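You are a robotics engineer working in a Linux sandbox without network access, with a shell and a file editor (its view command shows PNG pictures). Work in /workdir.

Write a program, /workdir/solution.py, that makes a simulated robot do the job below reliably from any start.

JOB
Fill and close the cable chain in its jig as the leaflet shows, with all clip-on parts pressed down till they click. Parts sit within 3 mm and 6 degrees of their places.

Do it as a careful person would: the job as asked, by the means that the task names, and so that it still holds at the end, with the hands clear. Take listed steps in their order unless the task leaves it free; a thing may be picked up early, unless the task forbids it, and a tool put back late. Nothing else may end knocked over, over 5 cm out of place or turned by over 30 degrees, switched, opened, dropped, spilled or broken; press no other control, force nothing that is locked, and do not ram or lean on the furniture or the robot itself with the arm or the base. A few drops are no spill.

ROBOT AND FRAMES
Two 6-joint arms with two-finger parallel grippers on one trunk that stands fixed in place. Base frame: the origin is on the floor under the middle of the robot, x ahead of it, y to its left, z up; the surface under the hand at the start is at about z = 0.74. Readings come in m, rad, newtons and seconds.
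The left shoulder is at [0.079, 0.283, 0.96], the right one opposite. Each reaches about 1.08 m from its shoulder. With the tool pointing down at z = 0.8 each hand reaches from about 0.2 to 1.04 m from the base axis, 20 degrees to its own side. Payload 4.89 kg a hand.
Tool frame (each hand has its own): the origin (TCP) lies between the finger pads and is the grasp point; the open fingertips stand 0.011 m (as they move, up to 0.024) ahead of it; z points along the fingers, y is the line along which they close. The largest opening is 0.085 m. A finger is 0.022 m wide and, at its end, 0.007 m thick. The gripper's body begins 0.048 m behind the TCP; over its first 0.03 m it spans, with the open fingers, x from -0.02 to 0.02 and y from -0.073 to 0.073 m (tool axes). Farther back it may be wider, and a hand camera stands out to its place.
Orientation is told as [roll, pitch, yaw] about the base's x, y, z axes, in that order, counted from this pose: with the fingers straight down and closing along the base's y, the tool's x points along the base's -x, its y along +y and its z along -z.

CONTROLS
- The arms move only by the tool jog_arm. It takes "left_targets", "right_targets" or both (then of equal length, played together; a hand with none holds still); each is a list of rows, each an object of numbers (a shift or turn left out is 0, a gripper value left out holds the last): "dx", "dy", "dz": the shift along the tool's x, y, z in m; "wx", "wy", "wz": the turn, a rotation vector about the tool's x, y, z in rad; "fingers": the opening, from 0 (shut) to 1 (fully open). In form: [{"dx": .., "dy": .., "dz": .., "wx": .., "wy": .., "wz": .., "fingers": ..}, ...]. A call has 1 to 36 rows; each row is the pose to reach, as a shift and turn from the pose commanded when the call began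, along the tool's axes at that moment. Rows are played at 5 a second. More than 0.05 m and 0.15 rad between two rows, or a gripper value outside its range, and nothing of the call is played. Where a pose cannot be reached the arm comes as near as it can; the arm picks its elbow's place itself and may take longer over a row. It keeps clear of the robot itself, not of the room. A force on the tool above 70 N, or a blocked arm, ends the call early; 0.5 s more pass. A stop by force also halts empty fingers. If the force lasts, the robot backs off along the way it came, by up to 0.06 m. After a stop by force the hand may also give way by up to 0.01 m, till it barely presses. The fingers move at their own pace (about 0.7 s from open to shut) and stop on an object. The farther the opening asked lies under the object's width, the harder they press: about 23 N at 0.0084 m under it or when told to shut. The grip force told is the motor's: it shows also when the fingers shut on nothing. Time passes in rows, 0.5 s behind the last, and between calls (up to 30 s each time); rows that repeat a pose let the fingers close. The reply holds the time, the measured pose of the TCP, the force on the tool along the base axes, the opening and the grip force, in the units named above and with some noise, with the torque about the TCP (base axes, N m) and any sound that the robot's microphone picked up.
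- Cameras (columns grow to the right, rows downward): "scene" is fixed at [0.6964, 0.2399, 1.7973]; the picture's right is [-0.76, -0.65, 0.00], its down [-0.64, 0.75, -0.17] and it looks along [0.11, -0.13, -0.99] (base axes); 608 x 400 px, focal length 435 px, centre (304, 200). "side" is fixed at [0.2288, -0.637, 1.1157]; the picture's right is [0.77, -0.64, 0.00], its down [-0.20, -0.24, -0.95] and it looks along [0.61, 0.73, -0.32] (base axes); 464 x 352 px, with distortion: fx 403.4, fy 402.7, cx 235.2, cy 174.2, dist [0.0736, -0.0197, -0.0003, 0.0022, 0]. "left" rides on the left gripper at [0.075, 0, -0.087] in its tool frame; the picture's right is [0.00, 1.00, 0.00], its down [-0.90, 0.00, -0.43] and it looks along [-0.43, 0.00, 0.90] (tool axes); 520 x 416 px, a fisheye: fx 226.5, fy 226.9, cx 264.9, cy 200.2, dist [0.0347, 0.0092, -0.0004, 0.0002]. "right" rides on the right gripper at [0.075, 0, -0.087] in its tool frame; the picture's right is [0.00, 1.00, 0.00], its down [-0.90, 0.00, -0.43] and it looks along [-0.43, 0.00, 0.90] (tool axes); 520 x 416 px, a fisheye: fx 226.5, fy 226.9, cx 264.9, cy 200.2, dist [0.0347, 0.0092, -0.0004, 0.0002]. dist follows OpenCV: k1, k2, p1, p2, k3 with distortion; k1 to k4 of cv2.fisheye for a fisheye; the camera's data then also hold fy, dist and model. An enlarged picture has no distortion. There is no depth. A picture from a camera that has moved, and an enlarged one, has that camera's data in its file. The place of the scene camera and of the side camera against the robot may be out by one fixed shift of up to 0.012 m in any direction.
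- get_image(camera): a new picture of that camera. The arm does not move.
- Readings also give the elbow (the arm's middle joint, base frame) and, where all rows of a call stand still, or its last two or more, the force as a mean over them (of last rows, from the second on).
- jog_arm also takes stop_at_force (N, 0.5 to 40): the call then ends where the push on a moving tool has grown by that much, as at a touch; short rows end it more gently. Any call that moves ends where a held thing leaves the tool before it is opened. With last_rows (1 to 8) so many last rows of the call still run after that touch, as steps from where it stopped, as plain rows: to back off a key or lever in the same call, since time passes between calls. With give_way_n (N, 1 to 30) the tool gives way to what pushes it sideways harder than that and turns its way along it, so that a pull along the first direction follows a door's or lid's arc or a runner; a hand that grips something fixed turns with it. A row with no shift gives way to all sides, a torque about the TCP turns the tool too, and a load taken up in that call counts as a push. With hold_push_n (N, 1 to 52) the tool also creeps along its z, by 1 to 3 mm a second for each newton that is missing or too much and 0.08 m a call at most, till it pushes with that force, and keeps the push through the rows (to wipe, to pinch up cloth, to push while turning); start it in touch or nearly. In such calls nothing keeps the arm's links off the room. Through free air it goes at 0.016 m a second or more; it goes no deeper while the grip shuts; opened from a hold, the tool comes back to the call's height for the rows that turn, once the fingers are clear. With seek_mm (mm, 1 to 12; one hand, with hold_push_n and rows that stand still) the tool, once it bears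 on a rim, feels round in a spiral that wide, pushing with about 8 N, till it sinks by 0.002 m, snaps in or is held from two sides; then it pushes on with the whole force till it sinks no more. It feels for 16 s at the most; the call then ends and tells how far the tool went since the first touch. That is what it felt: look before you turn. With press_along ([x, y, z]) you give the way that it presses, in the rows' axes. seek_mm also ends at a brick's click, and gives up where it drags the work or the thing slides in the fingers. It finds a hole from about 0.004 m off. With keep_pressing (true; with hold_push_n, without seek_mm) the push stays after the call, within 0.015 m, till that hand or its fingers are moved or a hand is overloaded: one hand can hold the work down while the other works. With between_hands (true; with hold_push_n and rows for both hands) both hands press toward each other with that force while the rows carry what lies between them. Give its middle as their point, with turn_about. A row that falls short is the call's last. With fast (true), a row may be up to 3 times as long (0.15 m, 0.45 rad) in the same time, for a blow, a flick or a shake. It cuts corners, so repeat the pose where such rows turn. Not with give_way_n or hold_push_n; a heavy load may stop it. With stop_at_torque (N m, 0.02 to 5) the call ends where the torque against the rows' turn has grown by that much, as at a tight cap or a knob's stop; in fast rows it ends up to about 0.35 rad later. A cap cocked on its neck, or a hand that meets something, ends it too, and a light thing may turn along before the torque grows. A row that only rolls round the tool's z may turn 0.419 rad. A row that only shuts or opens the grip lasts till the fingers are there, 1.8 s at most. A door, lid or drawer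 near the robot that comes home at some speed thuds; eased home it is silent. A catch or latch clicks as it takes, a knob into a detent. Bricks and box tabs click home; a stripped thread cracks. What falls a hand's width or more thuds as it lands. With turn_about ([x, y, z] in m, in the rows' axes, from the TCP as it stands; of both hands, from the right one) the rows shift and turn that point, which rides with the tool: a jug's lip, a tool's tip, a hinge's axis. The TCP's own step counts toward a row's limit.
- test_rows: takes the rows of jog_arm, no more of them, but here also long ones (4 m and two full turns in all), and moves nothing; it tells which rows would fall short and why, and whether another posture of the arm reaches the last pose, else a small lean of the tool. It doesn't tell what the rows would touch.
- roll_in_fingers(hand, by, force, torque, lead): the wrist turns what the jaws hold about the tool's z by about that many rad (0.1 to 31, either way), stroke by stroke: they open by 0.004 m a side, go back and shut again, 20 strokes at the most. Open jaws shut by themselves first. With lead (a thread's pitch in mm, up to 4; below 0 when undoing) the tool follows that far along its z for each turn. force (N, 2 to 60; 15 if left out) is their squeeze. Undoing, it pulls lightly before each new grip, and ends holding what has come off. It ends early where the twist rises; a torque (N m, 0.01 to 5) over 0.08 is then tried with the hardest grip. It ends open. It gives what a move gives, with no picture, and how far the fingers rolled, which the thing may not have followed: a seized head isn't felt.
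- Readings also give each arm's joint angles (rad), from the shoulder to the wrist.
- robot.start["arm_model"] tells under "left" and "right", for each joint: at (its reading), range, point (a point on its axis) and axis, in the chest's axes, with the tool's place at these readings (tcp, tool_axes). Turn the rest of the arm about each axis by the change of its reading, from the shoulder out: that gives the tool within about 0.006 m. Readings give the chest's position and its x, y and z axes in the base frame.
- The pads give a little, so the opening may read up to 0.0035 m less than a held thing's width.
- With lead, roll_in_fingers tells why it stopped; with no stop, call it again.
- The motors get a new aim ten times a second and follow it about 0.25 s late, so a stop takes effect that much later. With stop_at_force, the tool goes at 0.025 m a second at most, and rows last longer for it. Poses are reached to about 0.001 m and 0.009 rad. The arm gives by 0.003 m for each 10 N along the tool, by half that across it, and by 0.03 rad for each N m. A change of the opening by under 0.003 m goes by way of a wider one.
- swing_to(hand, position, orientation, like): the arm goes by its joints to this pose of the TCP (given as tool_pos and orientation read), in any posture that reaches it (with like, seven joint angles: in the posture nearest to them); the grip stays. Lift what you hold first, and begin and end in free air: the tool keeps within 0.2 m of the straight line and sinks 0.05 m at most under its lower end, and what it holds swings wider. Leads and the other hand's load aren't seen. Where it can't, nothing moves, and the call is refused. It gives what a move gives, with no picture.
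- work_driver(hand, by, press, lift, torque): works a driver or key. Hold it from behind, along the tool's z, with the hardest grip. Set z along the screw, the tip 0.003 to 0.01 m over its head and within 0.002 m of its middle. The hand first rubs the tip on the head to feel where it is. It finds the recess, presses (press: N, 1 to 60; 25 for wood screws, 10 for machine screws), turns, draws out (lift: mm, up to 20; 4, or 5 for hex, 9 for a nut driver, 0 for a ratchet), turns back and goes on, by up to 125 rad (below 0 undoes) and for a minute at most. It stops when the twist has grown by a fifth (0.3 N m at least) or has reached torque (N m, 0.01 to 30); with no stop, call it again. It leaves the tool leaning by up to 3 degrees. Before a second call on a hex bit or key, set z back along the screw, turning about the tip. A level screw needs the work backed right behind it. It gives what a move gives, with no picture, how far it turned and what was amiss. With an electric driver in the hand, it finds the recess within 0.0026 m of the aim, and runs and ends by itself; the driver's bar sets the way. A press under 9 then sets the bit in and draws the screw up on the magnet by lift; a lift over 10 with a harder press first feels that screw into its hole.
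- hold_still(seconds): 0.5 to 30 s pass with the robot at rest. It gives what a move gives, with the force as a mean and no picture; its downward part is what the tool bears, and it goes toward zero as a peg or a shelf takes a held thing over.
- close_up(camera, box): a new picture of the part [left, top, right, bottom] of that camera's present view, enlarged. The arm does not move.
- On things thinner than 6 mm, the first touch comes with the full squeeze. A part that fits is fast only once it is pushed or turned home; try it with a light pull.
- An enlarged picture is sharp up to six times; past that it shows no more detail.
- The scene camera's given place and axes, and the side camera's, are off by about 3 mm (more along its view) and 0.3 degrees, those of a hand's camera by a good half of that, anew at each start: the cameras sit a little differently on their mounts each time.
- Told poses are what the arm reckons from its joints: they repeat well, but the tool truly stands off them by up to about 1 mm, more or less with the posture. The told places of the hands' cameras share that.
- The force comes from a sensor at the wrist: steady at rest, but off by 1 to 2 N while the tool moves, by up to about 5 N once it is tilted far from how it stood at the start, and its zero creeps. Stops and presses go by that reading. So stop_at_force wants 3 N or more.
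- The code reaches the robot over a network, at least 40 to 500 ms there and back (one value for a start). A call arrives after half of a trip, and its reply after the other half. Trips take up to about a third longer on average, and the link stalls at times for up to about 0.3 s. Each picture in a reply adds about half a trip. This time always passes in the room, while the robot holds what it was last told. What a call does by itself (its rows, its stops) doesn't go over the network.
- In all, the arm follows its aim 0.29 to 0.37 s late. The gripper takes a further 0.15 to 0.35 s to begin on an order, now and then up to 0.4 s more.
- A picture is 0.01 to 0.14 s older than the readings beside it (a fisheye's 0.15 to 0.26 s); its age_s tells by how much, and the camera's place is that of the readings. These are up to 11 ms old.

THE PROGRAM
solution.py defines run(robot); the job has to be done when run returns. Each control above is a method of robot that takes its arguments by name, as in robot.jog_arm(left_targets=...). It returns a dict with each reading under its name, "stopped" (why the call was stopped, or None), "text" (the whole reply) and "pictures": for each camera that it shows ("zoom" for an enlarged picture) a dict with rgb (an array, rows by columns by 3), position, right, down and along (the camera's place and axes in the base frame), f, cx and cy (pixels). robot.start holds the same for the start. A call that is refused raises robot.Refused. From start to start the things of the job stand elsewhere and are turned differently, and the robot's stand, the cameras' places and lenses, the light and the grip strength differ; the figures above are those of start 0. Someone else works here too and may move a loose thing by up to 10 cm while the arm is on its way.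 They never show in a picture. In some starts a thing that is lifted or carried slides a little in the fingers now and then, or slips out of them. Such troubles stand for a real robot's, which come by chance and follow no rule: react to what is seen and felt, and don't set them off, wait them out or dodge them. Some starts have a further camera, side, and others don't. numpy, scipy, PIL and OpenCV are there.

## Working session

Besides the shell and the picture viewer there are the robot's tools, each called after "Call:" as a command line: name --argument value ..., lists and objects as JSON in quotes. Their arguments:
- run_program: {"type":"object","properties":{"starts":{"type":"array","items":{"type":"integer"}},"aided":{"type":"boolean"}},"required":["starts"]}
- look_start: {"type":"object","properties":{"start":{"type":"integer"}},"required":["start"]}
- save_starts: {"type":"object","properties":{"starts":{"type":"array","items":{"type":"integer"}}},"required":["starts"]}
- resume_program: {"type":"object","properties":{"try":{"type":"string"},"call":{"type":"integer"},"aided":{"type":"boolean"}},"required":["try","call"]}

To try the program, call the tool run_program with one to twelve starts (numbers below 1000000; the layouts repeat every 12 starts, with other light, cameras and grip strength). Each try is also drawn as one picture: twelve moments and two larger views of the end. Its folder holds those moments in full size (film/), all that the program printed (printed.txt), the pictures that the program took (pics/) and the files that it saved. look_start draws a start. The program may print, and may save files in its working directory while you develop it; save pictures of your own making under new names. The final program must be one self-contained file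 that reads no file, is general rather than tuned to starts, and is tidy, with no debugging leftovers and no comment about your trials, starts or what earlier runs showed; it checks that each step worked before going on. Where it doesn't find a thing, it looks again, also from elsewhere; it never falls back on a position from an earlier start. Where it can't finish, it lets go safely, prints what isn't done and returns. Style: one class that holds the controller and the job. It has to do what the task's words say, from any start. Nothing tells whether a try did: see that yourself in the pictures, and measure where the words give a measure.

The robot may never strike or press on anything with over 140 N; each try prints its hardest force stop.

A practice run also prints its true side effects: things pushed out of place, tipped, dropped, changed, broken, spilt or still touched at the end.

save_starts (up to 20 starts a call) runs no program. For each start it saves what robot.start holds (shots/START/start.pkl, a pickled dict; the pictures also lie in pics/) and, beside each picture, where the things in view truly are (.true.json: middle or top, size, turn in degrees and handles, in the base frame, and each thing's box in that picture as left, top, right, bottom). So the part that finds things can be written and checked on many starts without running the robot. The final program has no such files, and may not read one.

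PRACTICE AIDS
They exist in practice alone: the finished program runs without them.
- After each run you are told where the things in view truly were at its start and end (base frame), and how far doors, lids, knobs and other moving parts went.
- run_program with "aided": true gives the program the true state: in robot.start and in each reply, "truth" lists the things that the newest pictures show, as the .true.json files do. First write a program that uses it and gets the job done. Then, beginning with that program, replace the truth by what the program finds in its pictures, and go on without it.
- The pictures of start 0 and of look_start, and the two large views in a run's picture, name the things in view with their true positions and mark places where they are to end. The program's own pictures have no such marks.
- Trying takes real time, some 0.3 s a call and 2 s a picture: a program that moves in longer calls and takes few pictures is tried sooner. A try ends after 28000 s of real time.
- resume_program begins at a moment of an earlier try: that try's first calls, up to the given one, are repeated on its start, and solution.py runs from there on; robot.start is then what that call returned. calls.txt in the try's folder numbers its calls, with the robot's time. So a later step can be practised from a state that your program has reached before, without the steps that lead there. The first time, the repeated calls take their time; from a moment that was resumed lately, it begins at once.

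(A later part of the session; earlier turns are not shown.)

```bash
cd /workdir && wc -l src/*.py core.py harness.py && cat solution.py && sed -n 1,340p src/f_job.py
```

```text
   205 src/a_geometry.py
   160 src/b_models.py
   413 src/c_vision.py
   226 src/d_arm.py
   679 src/f_job.py
  1683 core.py
   125 harness.py
  3491 total
import sys; sys.path.insert(0,'/workdir')
import harness
harness.DROP.update(separator=.0,bracket=.7,comb=.7,cable=.5,crossbar=.4,marker=1)
harness.LIMIT[0]=8
from harness import run
# ---------------------------------------------------------------- the controller and the job

TAKE_PLAYS = (12, 7, 3.5)  # how much wider than a part the fingers open, the roomiest first
PUT_PLAYS = (5, 3.5)
ALIGNED = (8, 8, 8, 0.003, 0.003, 0.005)
LOCAL = (3, 3, 1.0, 0.004, 0.004, 0.008)
SEATED = (1.5, 1.5, 1.0, 0.01, 0.01, 0.02)
IN_HAND = (2.5, 0.4, 2.5, 0.015, 0.06, 0.015)
SLID = (5, 0.6, 5, 0.015, 0.15, 0.015)
SEEK = [(0, 0), (0, 0), (0, 0.7), (0, -0.7), (1, 0), (-1, 0), (0, 1.5), (0, -1.5)]
CHAIN_GRIP = pose((25, -41.25, 30)) @ FINGERS_DOWN @ pose(-tip_lead(8.5) * Z)


class ChainFitter:
    """Drives both arms through the leaflet's steps. A step that goes wrong raises RuntimeError and is tried anew."""

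    def __init__(self, robot):
        self.robot = robot
        self.readings = start = robot.start
        self.shoulders = {hand: 1000 * (np.array(start["arm_model"][hand]["point"][0]) @ np.array(start["chest axes"])
                                        + start["chest position"]) for hand in HANDS}
        self.mounts = {"scene": camera_pose(start["pictures"]["scene"]), **dict.fromkeys(HANDS, CAMERA)}
        kinds = (*FIXTURES, *(kind for step in STEPS for kind, _ in step))
        self.things = [Record(kind=kind, shape=SHAPES[kind], pose=None, loose=kind not in FIXTURES, checked=False,
                              trail=[], routes=[], misses=[]) for kind in kinds]
        self.chain = self.things[0]
        self.held = dict.fromkeys(HANDS)
        self.clicked = False
        self.views = []

    # ---- what is known

    def tool(self, hand):
        turn = Rotation.from_euler("xyz", self.readings[hand + "_orientation"]).as_rotvec()
        return pose(1000 * np.array(self.readings[hand + "_tool_pos"]), turn) @ FINGERS_DOWN

    def carrier(self, camera):
        return self.tool(camera) if camera in HANDS else pose()

    def opening(self, hand):
        return 1000 * self.readings[hand + "_width"]

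    def gripper(self, hand, with_camera=True):
        return thing(hand_shape(round(self.opening(hand)), with_camera), self.tool(hand))

    def others(self, *left_out):
        """The things whose places are known, without those named and those in a hand."""
        left_out += tuple(hold.part for hold in self.held.values() if hold)
        return [item for item in self.things if item.pose is not None and not any(item is out for out in left_out)]

    def ceiling(self):
        """The level over which hands and parts travel."""
        tops = [highest(item) for item in self.others() if item.kind != "leaflet"]
        return max([TABLE + 52, *tops]) + 28

    def place(self, item, frame):
        """Note a thing's pose, and the poses that follow from it."""
        if item is self.chain:
            for fixed in self.things[:3]:
                fixed.pose = frame
        if item.kind == "tray" and item.pose is None:
            parts = [part for part in self.things if part.kind in ("separator", "comb")]
            for part, (_, spot) in zip(parts, TRAY_SPOTS):
                part.pose = frame @ spot if part.pose is None else part.pose
        item.pose = frame

    # ---- moving

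    def jog(self, hand, rows, **options):
        """Play rows; tells whether they ran to their end."""
        self.readings = self.robot.jog_arm(**{hand + "_targets": rows}, **options)
        sounds = [text for text in self.readings["text"].splitlines() if text.startswith("heard")]
        self.clicked |= any("snap" in sound or "click" in sound for sound in sounds)
        hold = self.held[hand]
        if hold:
            part, before = hold.part, middle(hold.part)
            part.pose = self.tool(hand) @ inv(hold.grip)
            if self.opening(hand) < 1.2 or "left the tool" in (self.readings["stopped"] or ""):
                self.held[hand] = None
                part.trail = list(np.linspace(middle(part), before, int(length(middle(part) - before) / 120 + 1.6)))
                part.pose = None
                raise RuntimeError(f"the {part.kind} slipped out of the fingers")
        return not self.readings["stopped"]

    def follow(self, hand, path, **options):
        start, path = self.tool(hand), path + path[-1:]
        for first in range(0, len(path), 36):
            steps = [inv(start) @ frame for frame in path[first:first + 36]]
            rows = [dict(zip(("dx", "dy", "dz", "wx", "wy", "wz"), np.r_[step[:3, 3] / 1000, turn_of(step)].tolist()))
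                    for step in steps]
            if not self.jog(hand, rows, **options):
                return False
            start = start @ steps[-1]
        return True

    def creep(self, hand, force, *legs):
        """Go through the legs, each a goal and a step, till that force is felt; tells whether the way was free."""
        path = [self.tool(hand)]
        for goal, step in legs:
            path += line(path[-1], goal, step)
        return self.follow(hand, path[1:], stop_at_force=force)

    def set_fingers(self, hand, opening):
        row = {"fingers": min(1.0, float(opening) / FULL_OPENING)}
        for _ in range(3):
            if self.jog(hand, [row, row]):
                return

    def travel(self, hand, goal):
        """Bring a hand to the goal or, where that lies among the things, straight above it."""
        if not self.held[OTHER[hand]] and not np.allclose(goal, self.parking(hand)):
            self.park(OTHER[hand])
        outline, hold = self.gripper(hand).shape.corners, self.held[hand]
        if hold:
            outline = np.vstack([outline, apply(inv(hold.grip), hold.part.shape.corners)])
        for _ in range(2):
            over = sweep(self.shoulders[hand], self.tool(hand), goal, outline, self.ceiling())
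            if self.follow(hand, line(self.tool(hand), over[0], 20) + over):
                return
        raise RuntimeError(f"the {hand} arm was stopped on its way: {self.readings['stopped']}")

    def parking(self, hand):
        return pose((450, 550 * SIDE[hand], 1000)) @ FINGERS_DOWN

    def park(self, hand):
        if length(turn_of(inv(self.tool(hand)) @ self.parking(hand))) > 0.1 or length(
                self.tool(hand)[:3, 3] - self.parking(hand)[:3, 3]) > 20:
            self.travel(hand, self.parking(hand))

    # ---- looking

    def view_of(self, camera, picture):
        hands = [self.gripper(hand, with_camera=False) for hand in HANDS]
        return make_view(camera, picture, self.carrier(camera) @ self.mounts[camera], hands)

    def look(self, camera, point, radius):
        """An enlarged view of what lies within the radius round a point."""
        lens = self.robot.start["pictures"][camera]
        size = np.array(lens["rgb"].shape[1::-1])
        local = apply(inv(self.carrier(camera) @ self.mounts[camera]), point)
        if lens.get("model") == "fisheye":
            centre = unit(local[:2]) * np.arctan2(length(local[:2]), local[2])
            half = np.full(2, np.arctan2(radius, length(local)))
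        else:
            centre, half = local[:2] / local[2], radius / local[2] * size / size[1]
        centre = np.clip(lens["f"] * centre + (lens["cx"], lens["cy"]), 0, size)
        corners = np.clip([centre - lens["f"] * half, centre + lens["f"] * half], 0, size).round().astype(int)
        return self.view_of(camera, self.robot.close_up(camera=camera, box=corners.ravel().tolist())["pictures"]["zoom"])

    def go_and_look(self, point, radius, earlier=(), item=None):
        """Take a free hand's camera to where it sees the point well, from another side than the earlier views."""
        free = [hand for hand in HANDS if not self.held[hand]]
        busy = [self.gripper(hand) for hand in HANDS if self.held[hand]]
        leans = [lean for lean in grid(span(0.9, 0.15), span(0.9, 0.15), [0]) if length(lean) < 0.95]
        tools = np.array([viewpoint(point, max(380 if busy else 240, 1.7 * radius), lean) for lean in leans])
        eyes, bodies = (tools @ CAMERA)[:, :3, 3], [thing(hand_shape(FULL_OPENING), tool) for tool in tools]
        costs = np.array([0.0 if lowest(body) > self.ceiling() else 50.0 for body in bodies])
        for view in earlier:
            apart = unit(eyes - point) - unit(view.eye - point)
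            if item and item.kind in CABLE_RADIUS:
                apart = apart @ item.pose[:3, :3] * (0.8, 1.6, 1.6)
            costs += 8 * ramp(length(apart), 0.62, 0)
        if item:
            marks = apply(item.pose, inner_points(item.shape, 40))
            marks = marks[length(marks - point) < radius]
            near = busy + [other for other in self.others(item) if gap(item, [other], 60) < 60]
            costs += [3 * (1 - in_sight(marks, eye, near).mean()) for eye in eyes]
        for holder in busy:
            beside = SIDE[free[0]] * ((tools - holder.pose) @ pose(-WRIST_TO_TCP * Z))[:, 1, 3] > 260
            costs += np.where(beside & [gap(body, busy, 70) >= 70 for body in bodies], 0, np.inf)
        costs = np.array([costs + 0.5 * posture(self.shoulders[hand], tools).strain
                          + length(tools[:, :3, 3] - self.tool(hand)[:3, 3]) / 600 for hand in free])
        if not np.isfinite(costs.min()):
            raise RuntimeError("no hand can look there")
        side, index = np.unravel_index(costs.argmin(), costs.shape)
        self.travel(free[side], tools[index])
        return self.look(free[side], point, radius)

    def two_views(self, point, radius, earlier=(), item=None):
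        first = self.go_and_look(point, radius, earlier, item)
        return [first, self.go_and_look(point, radius, [first], item)]

    def overviews(self):
        """Wide views of the table: first the scene camera's, then ones from the hands."""
        for hand in HANDS:
            self.park(hand)
        yield "scene", self.view_of("scene", self.robot.get_image(camera="scene")["pictures"]["scene"])
        for y in (450, 150, -150, -450):
            view = self.go_and_look(np.array([830, y, TABLE]), 280)
            yield view.camera, view

    def survey(self, wanted, tumbled=False, false_spots=()):
        """Search the table for the wanted things; those not found stay without a pose."""
        table = grid(np.arange(590, 1110, 2.5), span(720, 2.5), [TABLE])
        for camera, wide in self.overviews():
            for item in sorted(wanted, key=lambda item: SEARCH_ORDER.index(item.kind)):
                if item.pose is not None:
                    continue
                spots, known, best = table, self.others(), Record(quality=0.0)
                cables = [middle(other) for other in known if other.kind in CABLE_RADIUS]
                if item.kind == "cable rack" and cables:
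                    spots = spots[length(spots - np.median(cables, axis=0)) < 40]
                for false_spot in false_spots:
                    spots = spots[length(spots - false_spot) > 35]
                for spot in likely_spots(item, wide, known, spots, tumbled):
                    view = self.look(camera, spot, item.shape.radius + 50)
                    best = max(best, match(item, [view], known, spot, 20, tumbled), key=lambda found: found.quality)
                    if best.quality > 0.75:
                        break
                if best.quality > 0.5:
                    self.place(item, best.pose)
            if all(item.pose is not None for item in wanted):
                return

    def find_chain(self):
        """Measure the chain from all round. Those views, and one of each hand's pads, also set the cameras right."""
        chain = self.chain
        self.survey([chain])
        if chain.pose is None:
            raise RuntimeError("the chain is nowhere to be seen")
        views, sightings = [self.look("scene", middle(chain), 190)], []
        for hand in HANDS:
            self.set_fingers(hand, FULL_OPENING)
            pads = Record(kind="pads", shape=make_shape(pad_solids(self.opening(hand))), pose=self.tool(hand))
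            view = self.look(hand, pads.pose[:3, 3], 61)
            view.hands = []
            starts = [pose(shift) @ pads.pose for shift in grid(*[(-3.6, -1.2, 1.2, 3.6)] * 3)]
            sightings.append((view, pads, best_of(refit(pads, [view], [], 2, ALIGNED, frame=start) for start in starts)))
            for lean, yaw in ((-0.35 * Y, -1.4), ((0.5, -0.3, 0), -0.4), ((-0.5, -0.3, 0), 0.4), (-0.35 * Y, 1.4)):
                tool = viewpoint(middle(chain), 270, lean, yaw)
                if np.isfinite(posture(self.shoulders[hand], tool).strain):
                    self.travel(hand, tool)
                    views.append(self.look(hand, middle(chain), 175))
        for view in views:
            rough = same_way(chain, match(chain, [view], [], middle(chain), 24, False).pose)
            seen = refit(chain, [view], [], 6, ALIGNED, frame=rough)
            sightings.append((view, chain, refit(chain, [view], [], 2, FREE, frame=seen.pose)))
        sightings = [sighting for sighting in sightings if sighting[2].quality > 0.55]
        if len(sightings) < 5:
            raise RuntimeError("the chain does not look as the leaflet shows it")
        moves = reconcile(sightings, chain)
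        self.mounts = {camera: mount @ moves[camera] for camera, mount in self.mounts.items()}
        self.place(chain, min(variants("chain", chain.pose @ moves["chain"]), key=lambda frame: frame[1, 0]))

    def inspect(self, part, earlier=()):
        """Measure a part near its noted place, and its neighbours, from two sides. Returns what was found."""
        centre = middle(part)
        if part.kind in CABLE_RADIUS:
            self.views = [view for end in (-0.9, 0.9)
                          for view in self.two_views(apply(part.pose, end * CABLE_HALF * X), 100, (), part)]
            return match_cable(part, self.views, [other for other in self.others(part) if not other.loose])
        views = self.views = self.two_views(centre, 100, earlier, part)
        for other in self.others(part):
            in_view = length(middle(other) - centre) < 85 or other.shape.radius > 100
            if not other.checked and other.kind in SEARCH_ORDER[1:] and in_view and gap(part, [other], 55) < 55:
                if other.loose and other.shape.radius < 100:
                    found = match(other, views, self.others(other, part), middle(other), 10, False)
                else:
                    found = refit(other, views, self.others(other), 5, FLAT)
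                if found.quality > 0.55:
                    other.pose, other.checked = found.pose, other.loose
        return match(part, views, self.others(part), centre, 20, True)

    def guesses(self, part):
        """Poses in which a lost part may lie: along the way that it went, then all over the table."""
        for spot in part.trail if part.kind not in CABLE_RADIUS else ():
            part.pose, spot = None, np.r_[spot[:2], TABLE + 15]
            views = self.views = self.two_views(spot, part.shape.radius + 105)
            found = match(part, views, self.others(), spot, 105, True)
            if found.quality > 0.45:
                yield found.pose
        false_spots = []
        for _ in range(3):
            part.pose = None
            self.survey([part], True, false_spots)
            if part.pose is None:
                return
            false_spots.append(middle(part))
            yield part.pose

    def locate(self, part):
        """Find a part exactly, also if it is no longer where it was."""
        best = Record(quality=0.0)
        if part.pose is not None:
            part.trail = part.trail or [middle(part)]
            best = self.inspect(part)
        if best.quality < 0.6:
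            for number, guess in enumerate(self.guesses(part)):
                part.pose = guess
                best = max(best, self.inspect(part, self.views), key=lambda found: found.quality)
                if best.quality > 0.66 - 0.04 * number:
                    break
        part.checked = best.quality > 0.5
        part.pose = best.pose if part.checked else None
        if not part.checked:
            raise RuntimeError(f"the {part.kind} is nowhere to be seen")

    # ---- handling

    def close_on(self, part, way):
        force = np.array(self.readings[way.hand + "_ft_force"])
        self.set_fingers(way.hand, 0)
        jammed = length((self.readings[way.hand + "_ft_force"] - force)[:2]) > 9 and not self.held[OTHER[way.hand]]
        if jammed or not max(1.2, way.width - way.give) < self.opening(way.hand) < way.width + 2:
            self.set_fingers(way.hand, way.opening)
            raise RuntimeError(f"the fingers did not close on the {part.kind} as they should")
        grip = way.grip @ pose((inv(part.pose @ way.grip) @ self.tool(way.hand))[:3, 3] * (1, 0, 1))
        self.held[way.hand], part.trail = Record(part=part, grip=grip, planned=grip, quality=0.45), []

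    def take(self, part, way):
        hand = way.hand
        self.travel(hand, way.tool)
        self.set_fingers(hand, way.opening)
        if not self.creep(hand, 6, (raised(way.tool, 24), 5)):
            raise RuntimeError(f"something is in the way above the {part.kind}")
        view = self.look(hand, apply(way.tool, 20 * Z), min(part.shape.radius + 25, 90))
        seen = refit(part, [view], self.others(part), 3, (1, 1, 0.3, 0.003, 0.003, 0.01), frame=way.pose)
        if seen.quality < 0.35:
            raise RuntimeError(f"the {part.kind} is no longer where it was")
        part.pose, tool = seen.pose, seen.pose @ way.grip
        deeper = 2.0 if way.depth < 5 else 0.5
        self.creep(hand, 4, (raised(tool, 22), 1), (raised(tool, 5), 4), (raised(tool, -deeper), 1.2))
        if self.tool(hand)[2, 3] > tool[2, 3] + 2.5:
            raise RuntimeError(f"the fingers met something on their way down to the {part.kind}")
        self.close_on(part, way)
        if not self.creep(hand, 15, (raised(self.tool(hand), 16), 4)):
            raise RuntimeError(f"the {part.kind} does not come free")

    def release(self, hand, opening):
        self.held[hand] = None
        self.set_fingers(hand, opening)

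    def withdraw(self, hand):
        self.creep(hand, 25, (raised(self.tool(hand), 24), 5))

    def check_hold(self, hand):
        """Refine how the part lies in the fingers with the hand's own camera. Returns the view and how well it fits."""
        hold, tool = self.held[hand], self.tool(hand)
        view = self.look(hand, apply(tool, 45 * Z), 100)
        seen = refit(hold.part, [view], self.others(), 3, IN_HAND, tool[:3, :3], tool @ inv(hold.planned))
```

```bash
cd /workdir && sed -n 341,700p src/f_job.py
```

```text
        if seen.quality > min(hold.quality, 0.6):
            hold.part.pose, hold.grip, hold.quality = seen.pose, inv(seen.pose) @ tool, seen.quality
        return view, seen.quality

    def review_hold(self, hand, own_view):
        """Let the other hand look, too, whether the part has slid or swung between the pads."""
        hold, tool, known = self.held[hand], self.tool(hand), self.others()
        part, axes = hold.part, tool[:3, :3]
        views = [own_view, self.go_and_look(middle(part), min(part.shape.radius + 45, 120), [own_view], part)]
        prepared = prepare(views, part.kind, part.shape, middle(part), known)
        shifts = grid([0] if part.kind in CABLE_RADIUS else span(15, 0.7), [0], span(15, 0.7)) @ axes.T
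        swung = [turned_about(apply(tool, 15 * Z), swing * axes[:, 1]) @ part.pose for swing in span(0.6, 0.15)]
        frames = [explore(thing(part.shape, frame), prepared, shifts, np.outer(span(0.05, 0.05), axes[:, 1]))
                  for frame in swung]
        unmoved = refit(part, views, known, 3, SLID, axes)
        slid = best_of(refit(part, views, known, 3, SLID, axes, frame) for frame in frames)
        seen = slid if slid.merit > unmoved.merit + 0.3 * part.shape.radius else unmoved
        if seen.merit > 0:
            part.pose, hold.quality = seen.pose, 0.6
            hold.grip = hold.planned = inv(seen.pose) @ tool

    def carry(self, hand, goal, in_doubt=False):
        """Bring the held part to the goal, or above it, and make sure how it lies in the fingers."""
        self.travel(hand, goal @ self.held[hand].grip)
        view, quality = self.check_hold(hand)
        if in_doubt or quality < 0.55:
            with suppress(RuntimeError):
                self.review_hold(hand, view)
            if not np.isfinite(posture(self.shoulders[hand], goal @ self.held[hand].grip).strain):
                raise RuntimeError(f"the {self.held[hand].part.kind} has swung too far in the fingers")
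            self.travel(hand, goal @ self.held[hand].grip)

    def hand_over(self, part, plan):
        giver, taker = plan.take.hand, plan.put.hand
        self.carry(giver, plan.meeting)
        self.set_fingers(taker, plan.put.width + 8)
        self.travel(taker, part.pose @ plan.put.grip @ pose(-90 * Z))
        self.creep(taker, 8, (part.pose @ plan.put.grip @ pose(-32 * Z), 5))
        views = [self.look(hand, middle(part), part.shape.radius + 20) for hand in HANDS]
        part.pose = refit(part, views, [], 4, FREE).pose
        self.held[giver].grip = inv(part.pose) @ self.tool(giver)
        tool = part.pose @ plan.put.grip
        try:
            if not self.creep(taker, 6, (tool @ pose(-28 * Z), 1.5), (tool, 3)):
                raise RuntimeError(f"the second hand did not get at the {part.kind}")
            self.close_on(part, plan.put)
            self.release(giver, plan.take.width + 8)
        finally:
            for hand in (taker, giver):
                if not self.held[hand]:
                    self.follow(hand, line(self.tool(hand), self.tool(hand) @ pose(-90 * Z), 8))
        self.park(giver)

    def set_down(self, part, way):
        hand = way.hand
        self.carry(hand, way.pose)
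        tool = way.pose @ self.held[hand].grip
        self.creep(hand, 3.5, (raised(tool, 40), 5), (raised(tool, 5), 5), (raised(tool, -3), 0.8))
        self.release(hand, self.opening(hand) + 10)
        self.withdraw(hand)

    def insert(self, part, way, seat):
        """Lower a held part into its seat and press it home; where it meets a rim, try a little aside."""
        hand, hold = way.hand, self.held[way.hand]
        goal = self.chain.pose @ seat
        self.clicked = False
        for attempt, aside in enumerate(SEEK):
            if not any(aside):
                self.carry(hand, goal, in_doubt=attempt > 0)
                bodies = [thing(part.shape, goal), thing(hand_shape(way.opening), goal @ hold.grip)]
                hover = clear_height(bodies, self.others(), 0.8) + 8
                self.creep(hand, 5, (raised(goal, hover + 12) @ hold.grip, 5), (raised(goal, hover + 2) @ hold.grip, 2))
            for _ in range(3):
                view, _ = self.check_hold(hand)
                chain = refit(self.chain, [view], [part, *self.others(self.chain)], 3, LOCAL)
                goal = (chain if chain.quality > 0.35 else self.chain).pose @ pose((*aside, 0)) @ seat
                error = apply(goal, part.shape.corners) - apply(part.pose, part.shape.corners)
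                if length(error[:, :2]).max() < 1.5:
                    break
                self.creep(hand, 5, (raised(goal, hover) @ hold.grip, 1.5))
            tool = goal @ hold.grip
            if part.kind in CABLE_RADIUS:
                free = clear_height([thing(hand_shape(way.opening), tool)], self.others(), 1.0)
                self.creep(hand, 4, (raised(tool, hover - 3), 1), (raised(tool, free), 2))
                if part.pose[2, 3] < goal[2, 3] + free + 3:
                    return
            else:
                self.creep(hand, 5, (raised(tool, hover - 3), 1), (raised(tool, -8), 1.3))
                if not self.clicked and self.tool(hand)[2, 3] < tool[2, 3] + 3.5:
                    self.creep(hand, 12, (raised(self.tool(hand), -12), 1))
                if self.clicked or self.tool(hand)[2, 3] < tool[2, 3] + 2.0:
                    return
            self.creep(hand, 20, (raised(tool, hover + 2), 4))
        raise RuntimeError(f"the {part.kind} does not go into its seat")

    def poke(self, part, tools, direction, depth, force, drag=None):
        """With shut fingers in the easiest of those poses, push that deep in the direction, up to the force."""
        obstacles, best = self.others(), Record(cost=np.inf)
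        for hand in HANDS:
            for tool, strain in zip(tools, posture(self.shoulders[hand], np.array(tools)).strain):
                strain += length(tool[:3, 3] - self.tool(hand)[:3, 3]) / 600
                if strain < best.cost:
                    room = min(gap(thing(hand_shape(0), pose(-5 * direction) @ tool), obstacles, 4),
                               gap(thing(hand_shape(0), tool), self.others(part), 4))
                    if room > 1 and strain - 0.3 * room + 1.2 < best.cost:
                        best = Record(cost=strain - 0.3 * room + 1.2, hand=hand, tool=tool)
        if best.cost == np.inf:
            raise RuntimeError(f"no fingertip gets at the {part.kind}")
        before = pose(-5 * direction) @ best.tool
        self.travel(best.hand, before)
        self.set_fingers(best.hand, 0)
        if self.creep(best.hand, 5, (before, 5)):
            self.creep(best.hand, force, (pose(depth * direction) @ best.tool, 1))
            if drag is not None:
                touch = self.tool(best.hand)
                self.follow(best.hand, [touch] * 6 + line(touch, pose(drag) @ touch, 1.5), hold_push_n=force)
            self.creep(best.hand, 25, (pose(-3 * direction) @ self.tool(best.hand), 2))
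        self.withdraw(best.hand)

    def press_home(self, part):
        point, tip = apply(part.pose, PRESS_POINTS[part.kind]), tip_lead(0)
        tools = [pose(point) @ turned(turn_of(self.chain.pose)) @ turned(yaw * Z) @ FINGERS_DOWN @ turned(lean * Y)
                 @ pose((11 * np.sign(lean), 0, -tip)) for yaw in np.arange(12) * PI / 6 for lean in span(0.75, 0.15)]
        self.clicked = False
        self.poke(part, tools, -Z, 16, 14)
        part.clicked, part.pressed = self.clicked, True

    def push_along(self, cable, seat):
        """Push the end of a cable that sticks out till the cable lies evenly in the chain."""
        off = (inv(self.chain.pose) @ cable.pose)[:3, 3]
        way = np.sign(off[0])
        point = (way * (CABLE_HALF + 11) + off[0], off[1], seat[2, 3] - 2)
        tools = [self.chain.pose @ pose(point, lean * X) @ turned(yaw * Z) @ FINGERS_DOWN @ pose(-tip_lead(0) * Z)
                 for yaw in (0, PI) for lean in span(0.6, 0.1)]
        self.poke(cable, tools, -way * self.chain.pose[:3, 0], abs(off[0]), 6)

    def nudge(self, part):
        """Drag a part that no grip gets at with a fingertip, to where it has more room."""
        obstacles = self.others(part)

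        def room(move):
            low, high = (gap(thing(part.shape, pose(move + lift * Z) @ part.pose), obstacles, 30) for lift in (1, 15))
            return high + 10 * min(low, 0)

        moves = [apply(turned(yaw * Z), reach * X) for yaw in np.arange(24) * PI / 12 for reach in (8, 16)]
        tools = [pose(middle(part) + shift, yaw * Z) @ FINGERS_DOWN @ pose(-tip_lead(0) * Z)
                 for shift in grid(span(6, 6), span(6, 6), [0]) for yaw in np.arange(8) * PI / 4]
        tools = [raised(tool, clear_height([thing(hand_shape(0), tool)], [part], 0.01)) for tool in tools]
        self.poke(part, tools, -Z, 5, 4, max(moves, key=room))

    def check_chain(self):
        """Put the chain back between the jig's stops if it has been pulled out."""
        stray, plate = Record(kind="chain", shape=self.chain.shape, pose=self.chain.pose), self.things[1:2]
        views = self.two_views(middle(stray), 190)
        home = refit(stray, views, self.others(self.chain), 3, LOCAL)
        if home.quality > 0.5:
            return
        rough = same_way(stray, match(stray, views, plate, middle(stray), 50, False).pose)
        found = best_of(refit(stray, views, plate, 6, FREE, frame=rough @ pose(lift * Z, lean * X))
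                        for lift in (0, 4, 8) for lean in span(0.1, 0.1))
        if found.quality > home.quality + 0.2:
            hand, stray.pose = HANDS[int(middle(found)[1] < 0)], found.pose
            way = Record(hand=hand, pose=found.pose, grip=CHAIN_GRIP, tool=found.pose @ CHAIN_GRIP, width=8.5,
                         opening=20, depth=12, give=3)
            try:
                self.take(stray, way)
                self.insert(stray, way, pose())
            finally:
                self.creep(hand, 4, (self.chain.pose @ CHAIN_GRIP if self.held[hand] else self.tool(hand), 2))
                self.release(hand, way.opening)
            self.withdraw(hand)

    def let_go(self):
        """Put whatever is still held on a free spot of the table."""
        for hand, hold in self.held.items():
            if hold and self.creep(hand, 15, (raised(self.tool(hand), 45), 5)):
                frames = self.on_free_spot(hold.part, [levelled(hold.part.kind, hold.part)], span(3, 0.3))
                strains = posture(self.shoulders[hand], np.array(frames) @ hold.grip).strain
                frame = frames[np.argmin(strains + abs(span(3, 0.3)))]
                self.set_down(hold.part, Record(hand=hand, pose=frame))
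            elif hold:
                self.release(hand, self.opening(hand) + 4)

    # ---- planning

    def free_spot(self, part):
        """A clear place on the table in front of the jig, where both hands reach."""
        spots = apply(self.chain.pose, grid(span(400, 20), (-120, -140, -160, -180, -200), [-PLATE]))
        points = np.vstack([apply(item.pose, item.shape.points[::5]) for item in self.others(part)])
        reach = CABLE_HALF * (part.kind in CABLE_RADIUS)
        room = np.array([length(np.maximum(abs(points - spot)[:, :2] - (0, reach), 0)).min() for spot in spots])
        return spots[np.argmax(np.minimum(room, part.shape.radius - reach + 30) - 0.06 * abs(spots[:, 1]))]

    def on_free_spot(self, part, frames, yaws):
        spot = self.free_spot(part)
        return [pose(spot, yaw * Z) @ resting(part.shape, frame) for frame in frames for yaw in yaws]

    def routes(self, part, seats):
        """Where a part may go next and how, each with its toll: to a seat, or to a spot from where that is easier."""
        spot, chain, cable = self.free_spot(part), self.chain.pose, part.kind in CABLE_RADIUS
        passing = partial(plan_handover, self.shoulders, spot, self.ceiling())
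        seated = [chain @ seat for seat in seats]
        upright = self.on_free_spot(part, [chain @ SEAT_OF[part.kind]], [0] if cable else span(0.8, 0.4))
        if cable:  # the fingers fit only into the middle lane; the outer cables are let go just above theirs
            above = [raised(frame, lift) for frame in seated for lift in (39, 46)]
            return {"lay": (0, plan_carry, [chain @ seat for seat in seats if not seat[1, 3]]),
                    "seat": (3, plan_carry, above), "stand": (12, plan_carry, upright)}
        lying = [chain @ turned(side) for side in sides(part.kind)[2:] if part.pose[2, 2] < -0.7]
        return {"seat": (0, plan_carry, seated), "pass to seat": (5, passing, seated),
                "stand": (5, plan_carry, upright), "pass": (7, passing, upright),
                "tip over": (9, plan_carry, self.on_free_spot(part, lying, np.arange(4) * PI / 2)),
                "fetch": (15, plan_carry, self.on_free_spot(part, [part.pose], span(1.2, 0.6)))}

    def choose(self, part, seats):
        """The cheapest next move for a part, or None. A route that it has gone before counts as dearer."""
        best, routes = Record(cost=np.inf), self.routes(part, seats)
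        for name, (toll, planner, frames) in routes.items():
            toll += 2 * part.routes.count(name)
            if frames and toll < best.cost:
                place = partial(site, self.shoulders, part.kind, rough_grips(part) if name == "fetch" else grips(part.kind))
                to_seat = name in ("lay", "seat", "pass to seat")
                plan = planner(place([part.pose], self.others(part), TAKE_PLAYS, part.misses),
                               place(frames, self.others(part), PUT_PLAYS if to_seat else TAKE_PLAYS))
                if plan and plan.cost + toll < best.cost:
                    best = Record(**{**vars(plan), "cost": plan.cost + toll, "route": name, "to_seat": to_seat})
        return best if best.cost < np.inf else None

    def pick_up(self, part, plan):
        part.routes.append(plan.route)
        part.clicked = part.pressed = False
        part.misses.append(plan.take.tool)
        self.take(part, plan.take)
        part.misses.clear()
        if plan.meeting is not None:
            self.hand_over(part, plan)

    def clear_away(self, part):
        self.locate(part)
        plan = self.choose(part, [])
        if not plan:
            return self.nudge(part)
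        self.pick_up(part, plan)
        self.set_down(part, plan.put)

    # ---- the job

    def misfit(self, part, seat):
        """How far a part lies off a seat: the shift of its middle along the chain's axes, and the angle."""
        frame = inv(self.chain.pose) @ part.pose
        angle = min(length(turn_of(inv(seat) @ variant)) for variant in variants(part.kind, frame))
        return apply(frame, part.shape.middle) - apply(seat, part.shape.middle), angle

    def measure(self, part, views):
        """Note where a part that is in the chain lies against it. Tells whether the views show both well."""
        chain = refit(self.chain, views, self.others(self.chain), 3, LOCAL)
        seen = refit(part, views, self.others(part), 2.5, FREE if len(views) > 1 else SEATED)
        if min(chain.quality, seen.quality) < 0.45:
            return False
        part.pose = self.chain.pose @ inv(chain.pose) @ seen.pose
        return True

    def nearest_seat(self, part, seats):
        return int(np.argmin([length(self.misfit(part, seat)[0]) for seat in seats]))

    def advance(self, part, seats):
        """Look at a part and do the next thing that it needs. Tells whether it is home."""
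        self.locate(part)
        if min(length(self.misfit(part, seat)[0][1:]) for seat in seats) < 10:
            self.measure(part, self.views)
        seat = seats[self.nearest_seat(part, seats)]
        shift, angle = self.misfit(part, seat)
        if part.kind in CABLE_RADIUS:
            if length(shift[1:]) < 4 and angle < 0.07:
                return abs(shift[0]) < 1.3 or self.push_along(part, seat)
        elif (part.clicked and length(shift) < 10) or (part.pressed and length(shift) < 2.5 and angle < 0.09):
            return True
        elif length(shift[:2]) < 2.5 and shift[2] < 8 and angle < 0.2 and not part.pressed:
            return self.press_home(part)
        plan = self.choose(part, seats)
        if not plan:
            return self.nudge(part)
        if plan.to_seat:
            seat = inv(self.chain.pose) @ plan.put.pose
            seat[2, 3] = seats[0][2, 3]
        for other in self.others(part):
            if other.loose and gap(other, [thing(part.shape, self.chain.pose @ seat)], 12) < (3 if plan.to_seat else 12):
                return self.clear_away(other)
        self.pick_up(part, plan)
        if not plan.to_seat:
            return self.set_down(part, plan.put)
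        hand = plan.put.hand
        self.insert(part, plan.put, seat)
        self.release(hand, plan.put.opening)
        self.withdraw(hand)
        part.pose, part.clicked, part.pressed = self.chain.pose @ seat, self.clicked, True
        if part.kind in CABLE_RADIUS or not self.measure(part, [self.look(hand, middle(part), 100)]):
            return False
        shift, angle = self.misfit(part, seat)
        return length(shift) < 2 and angle < 0.07

    def fit_one(self, kind, seats):
        """Bring one part of that kind home, and return the number of the seat it took."""
        parts = [item for item in self.things if item.kind == kind and item.loose]
        part = max(parts, key=lambda item: (len(item.routes), -1 if item.pose is None else abs(middle(item)[1])))
        part.clicked = part.pressed = False
        troubled = False
        for _ in range(14):
            try:
                self.let_go()
                if troubled:
                    troubled = self.check_chain()
                if self.advance(part, seats):
                    number, part.loose = self.nearest_seat(part, seats), False
                    part.pose = part.pose if kind in CABLE_RADIUS else self.chain.pose @ seats[number]
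                    return number
            except (RuntimeError, self.robot.Refused) as trouble:
                print(f"Trying again: {trouble}.")
                troubled = True
        raise RuntimeError(f"the {kind} could not be fitted")

    def run(self):
        steps = [list(step) for step in STEPS]
        try:
            self.find_chain()
            self.survey([item for item in self.things if item.pose is None])
            for step in steps:
                while step:
                    kind = step[0][0]
                    del step[self.fit_one(kind, [seat for other, seat in step if other == kind])]
            print("The chain is filled and closed.")
        except (RuntimeError, self.robot.Refused) as trouble:
            print(f"Stopped: {trouble}. Not fitted: {', '.join(kind for step in steps for kind, _ in step)}.")
        for finish in (self.let_go, *(partial(self.park, hand) for hand in HANDS)):
            with suppress(RuntimeError, self.robot.Refused):
                finish()


def run(robot):
    ChainFitter(robot).run()
```

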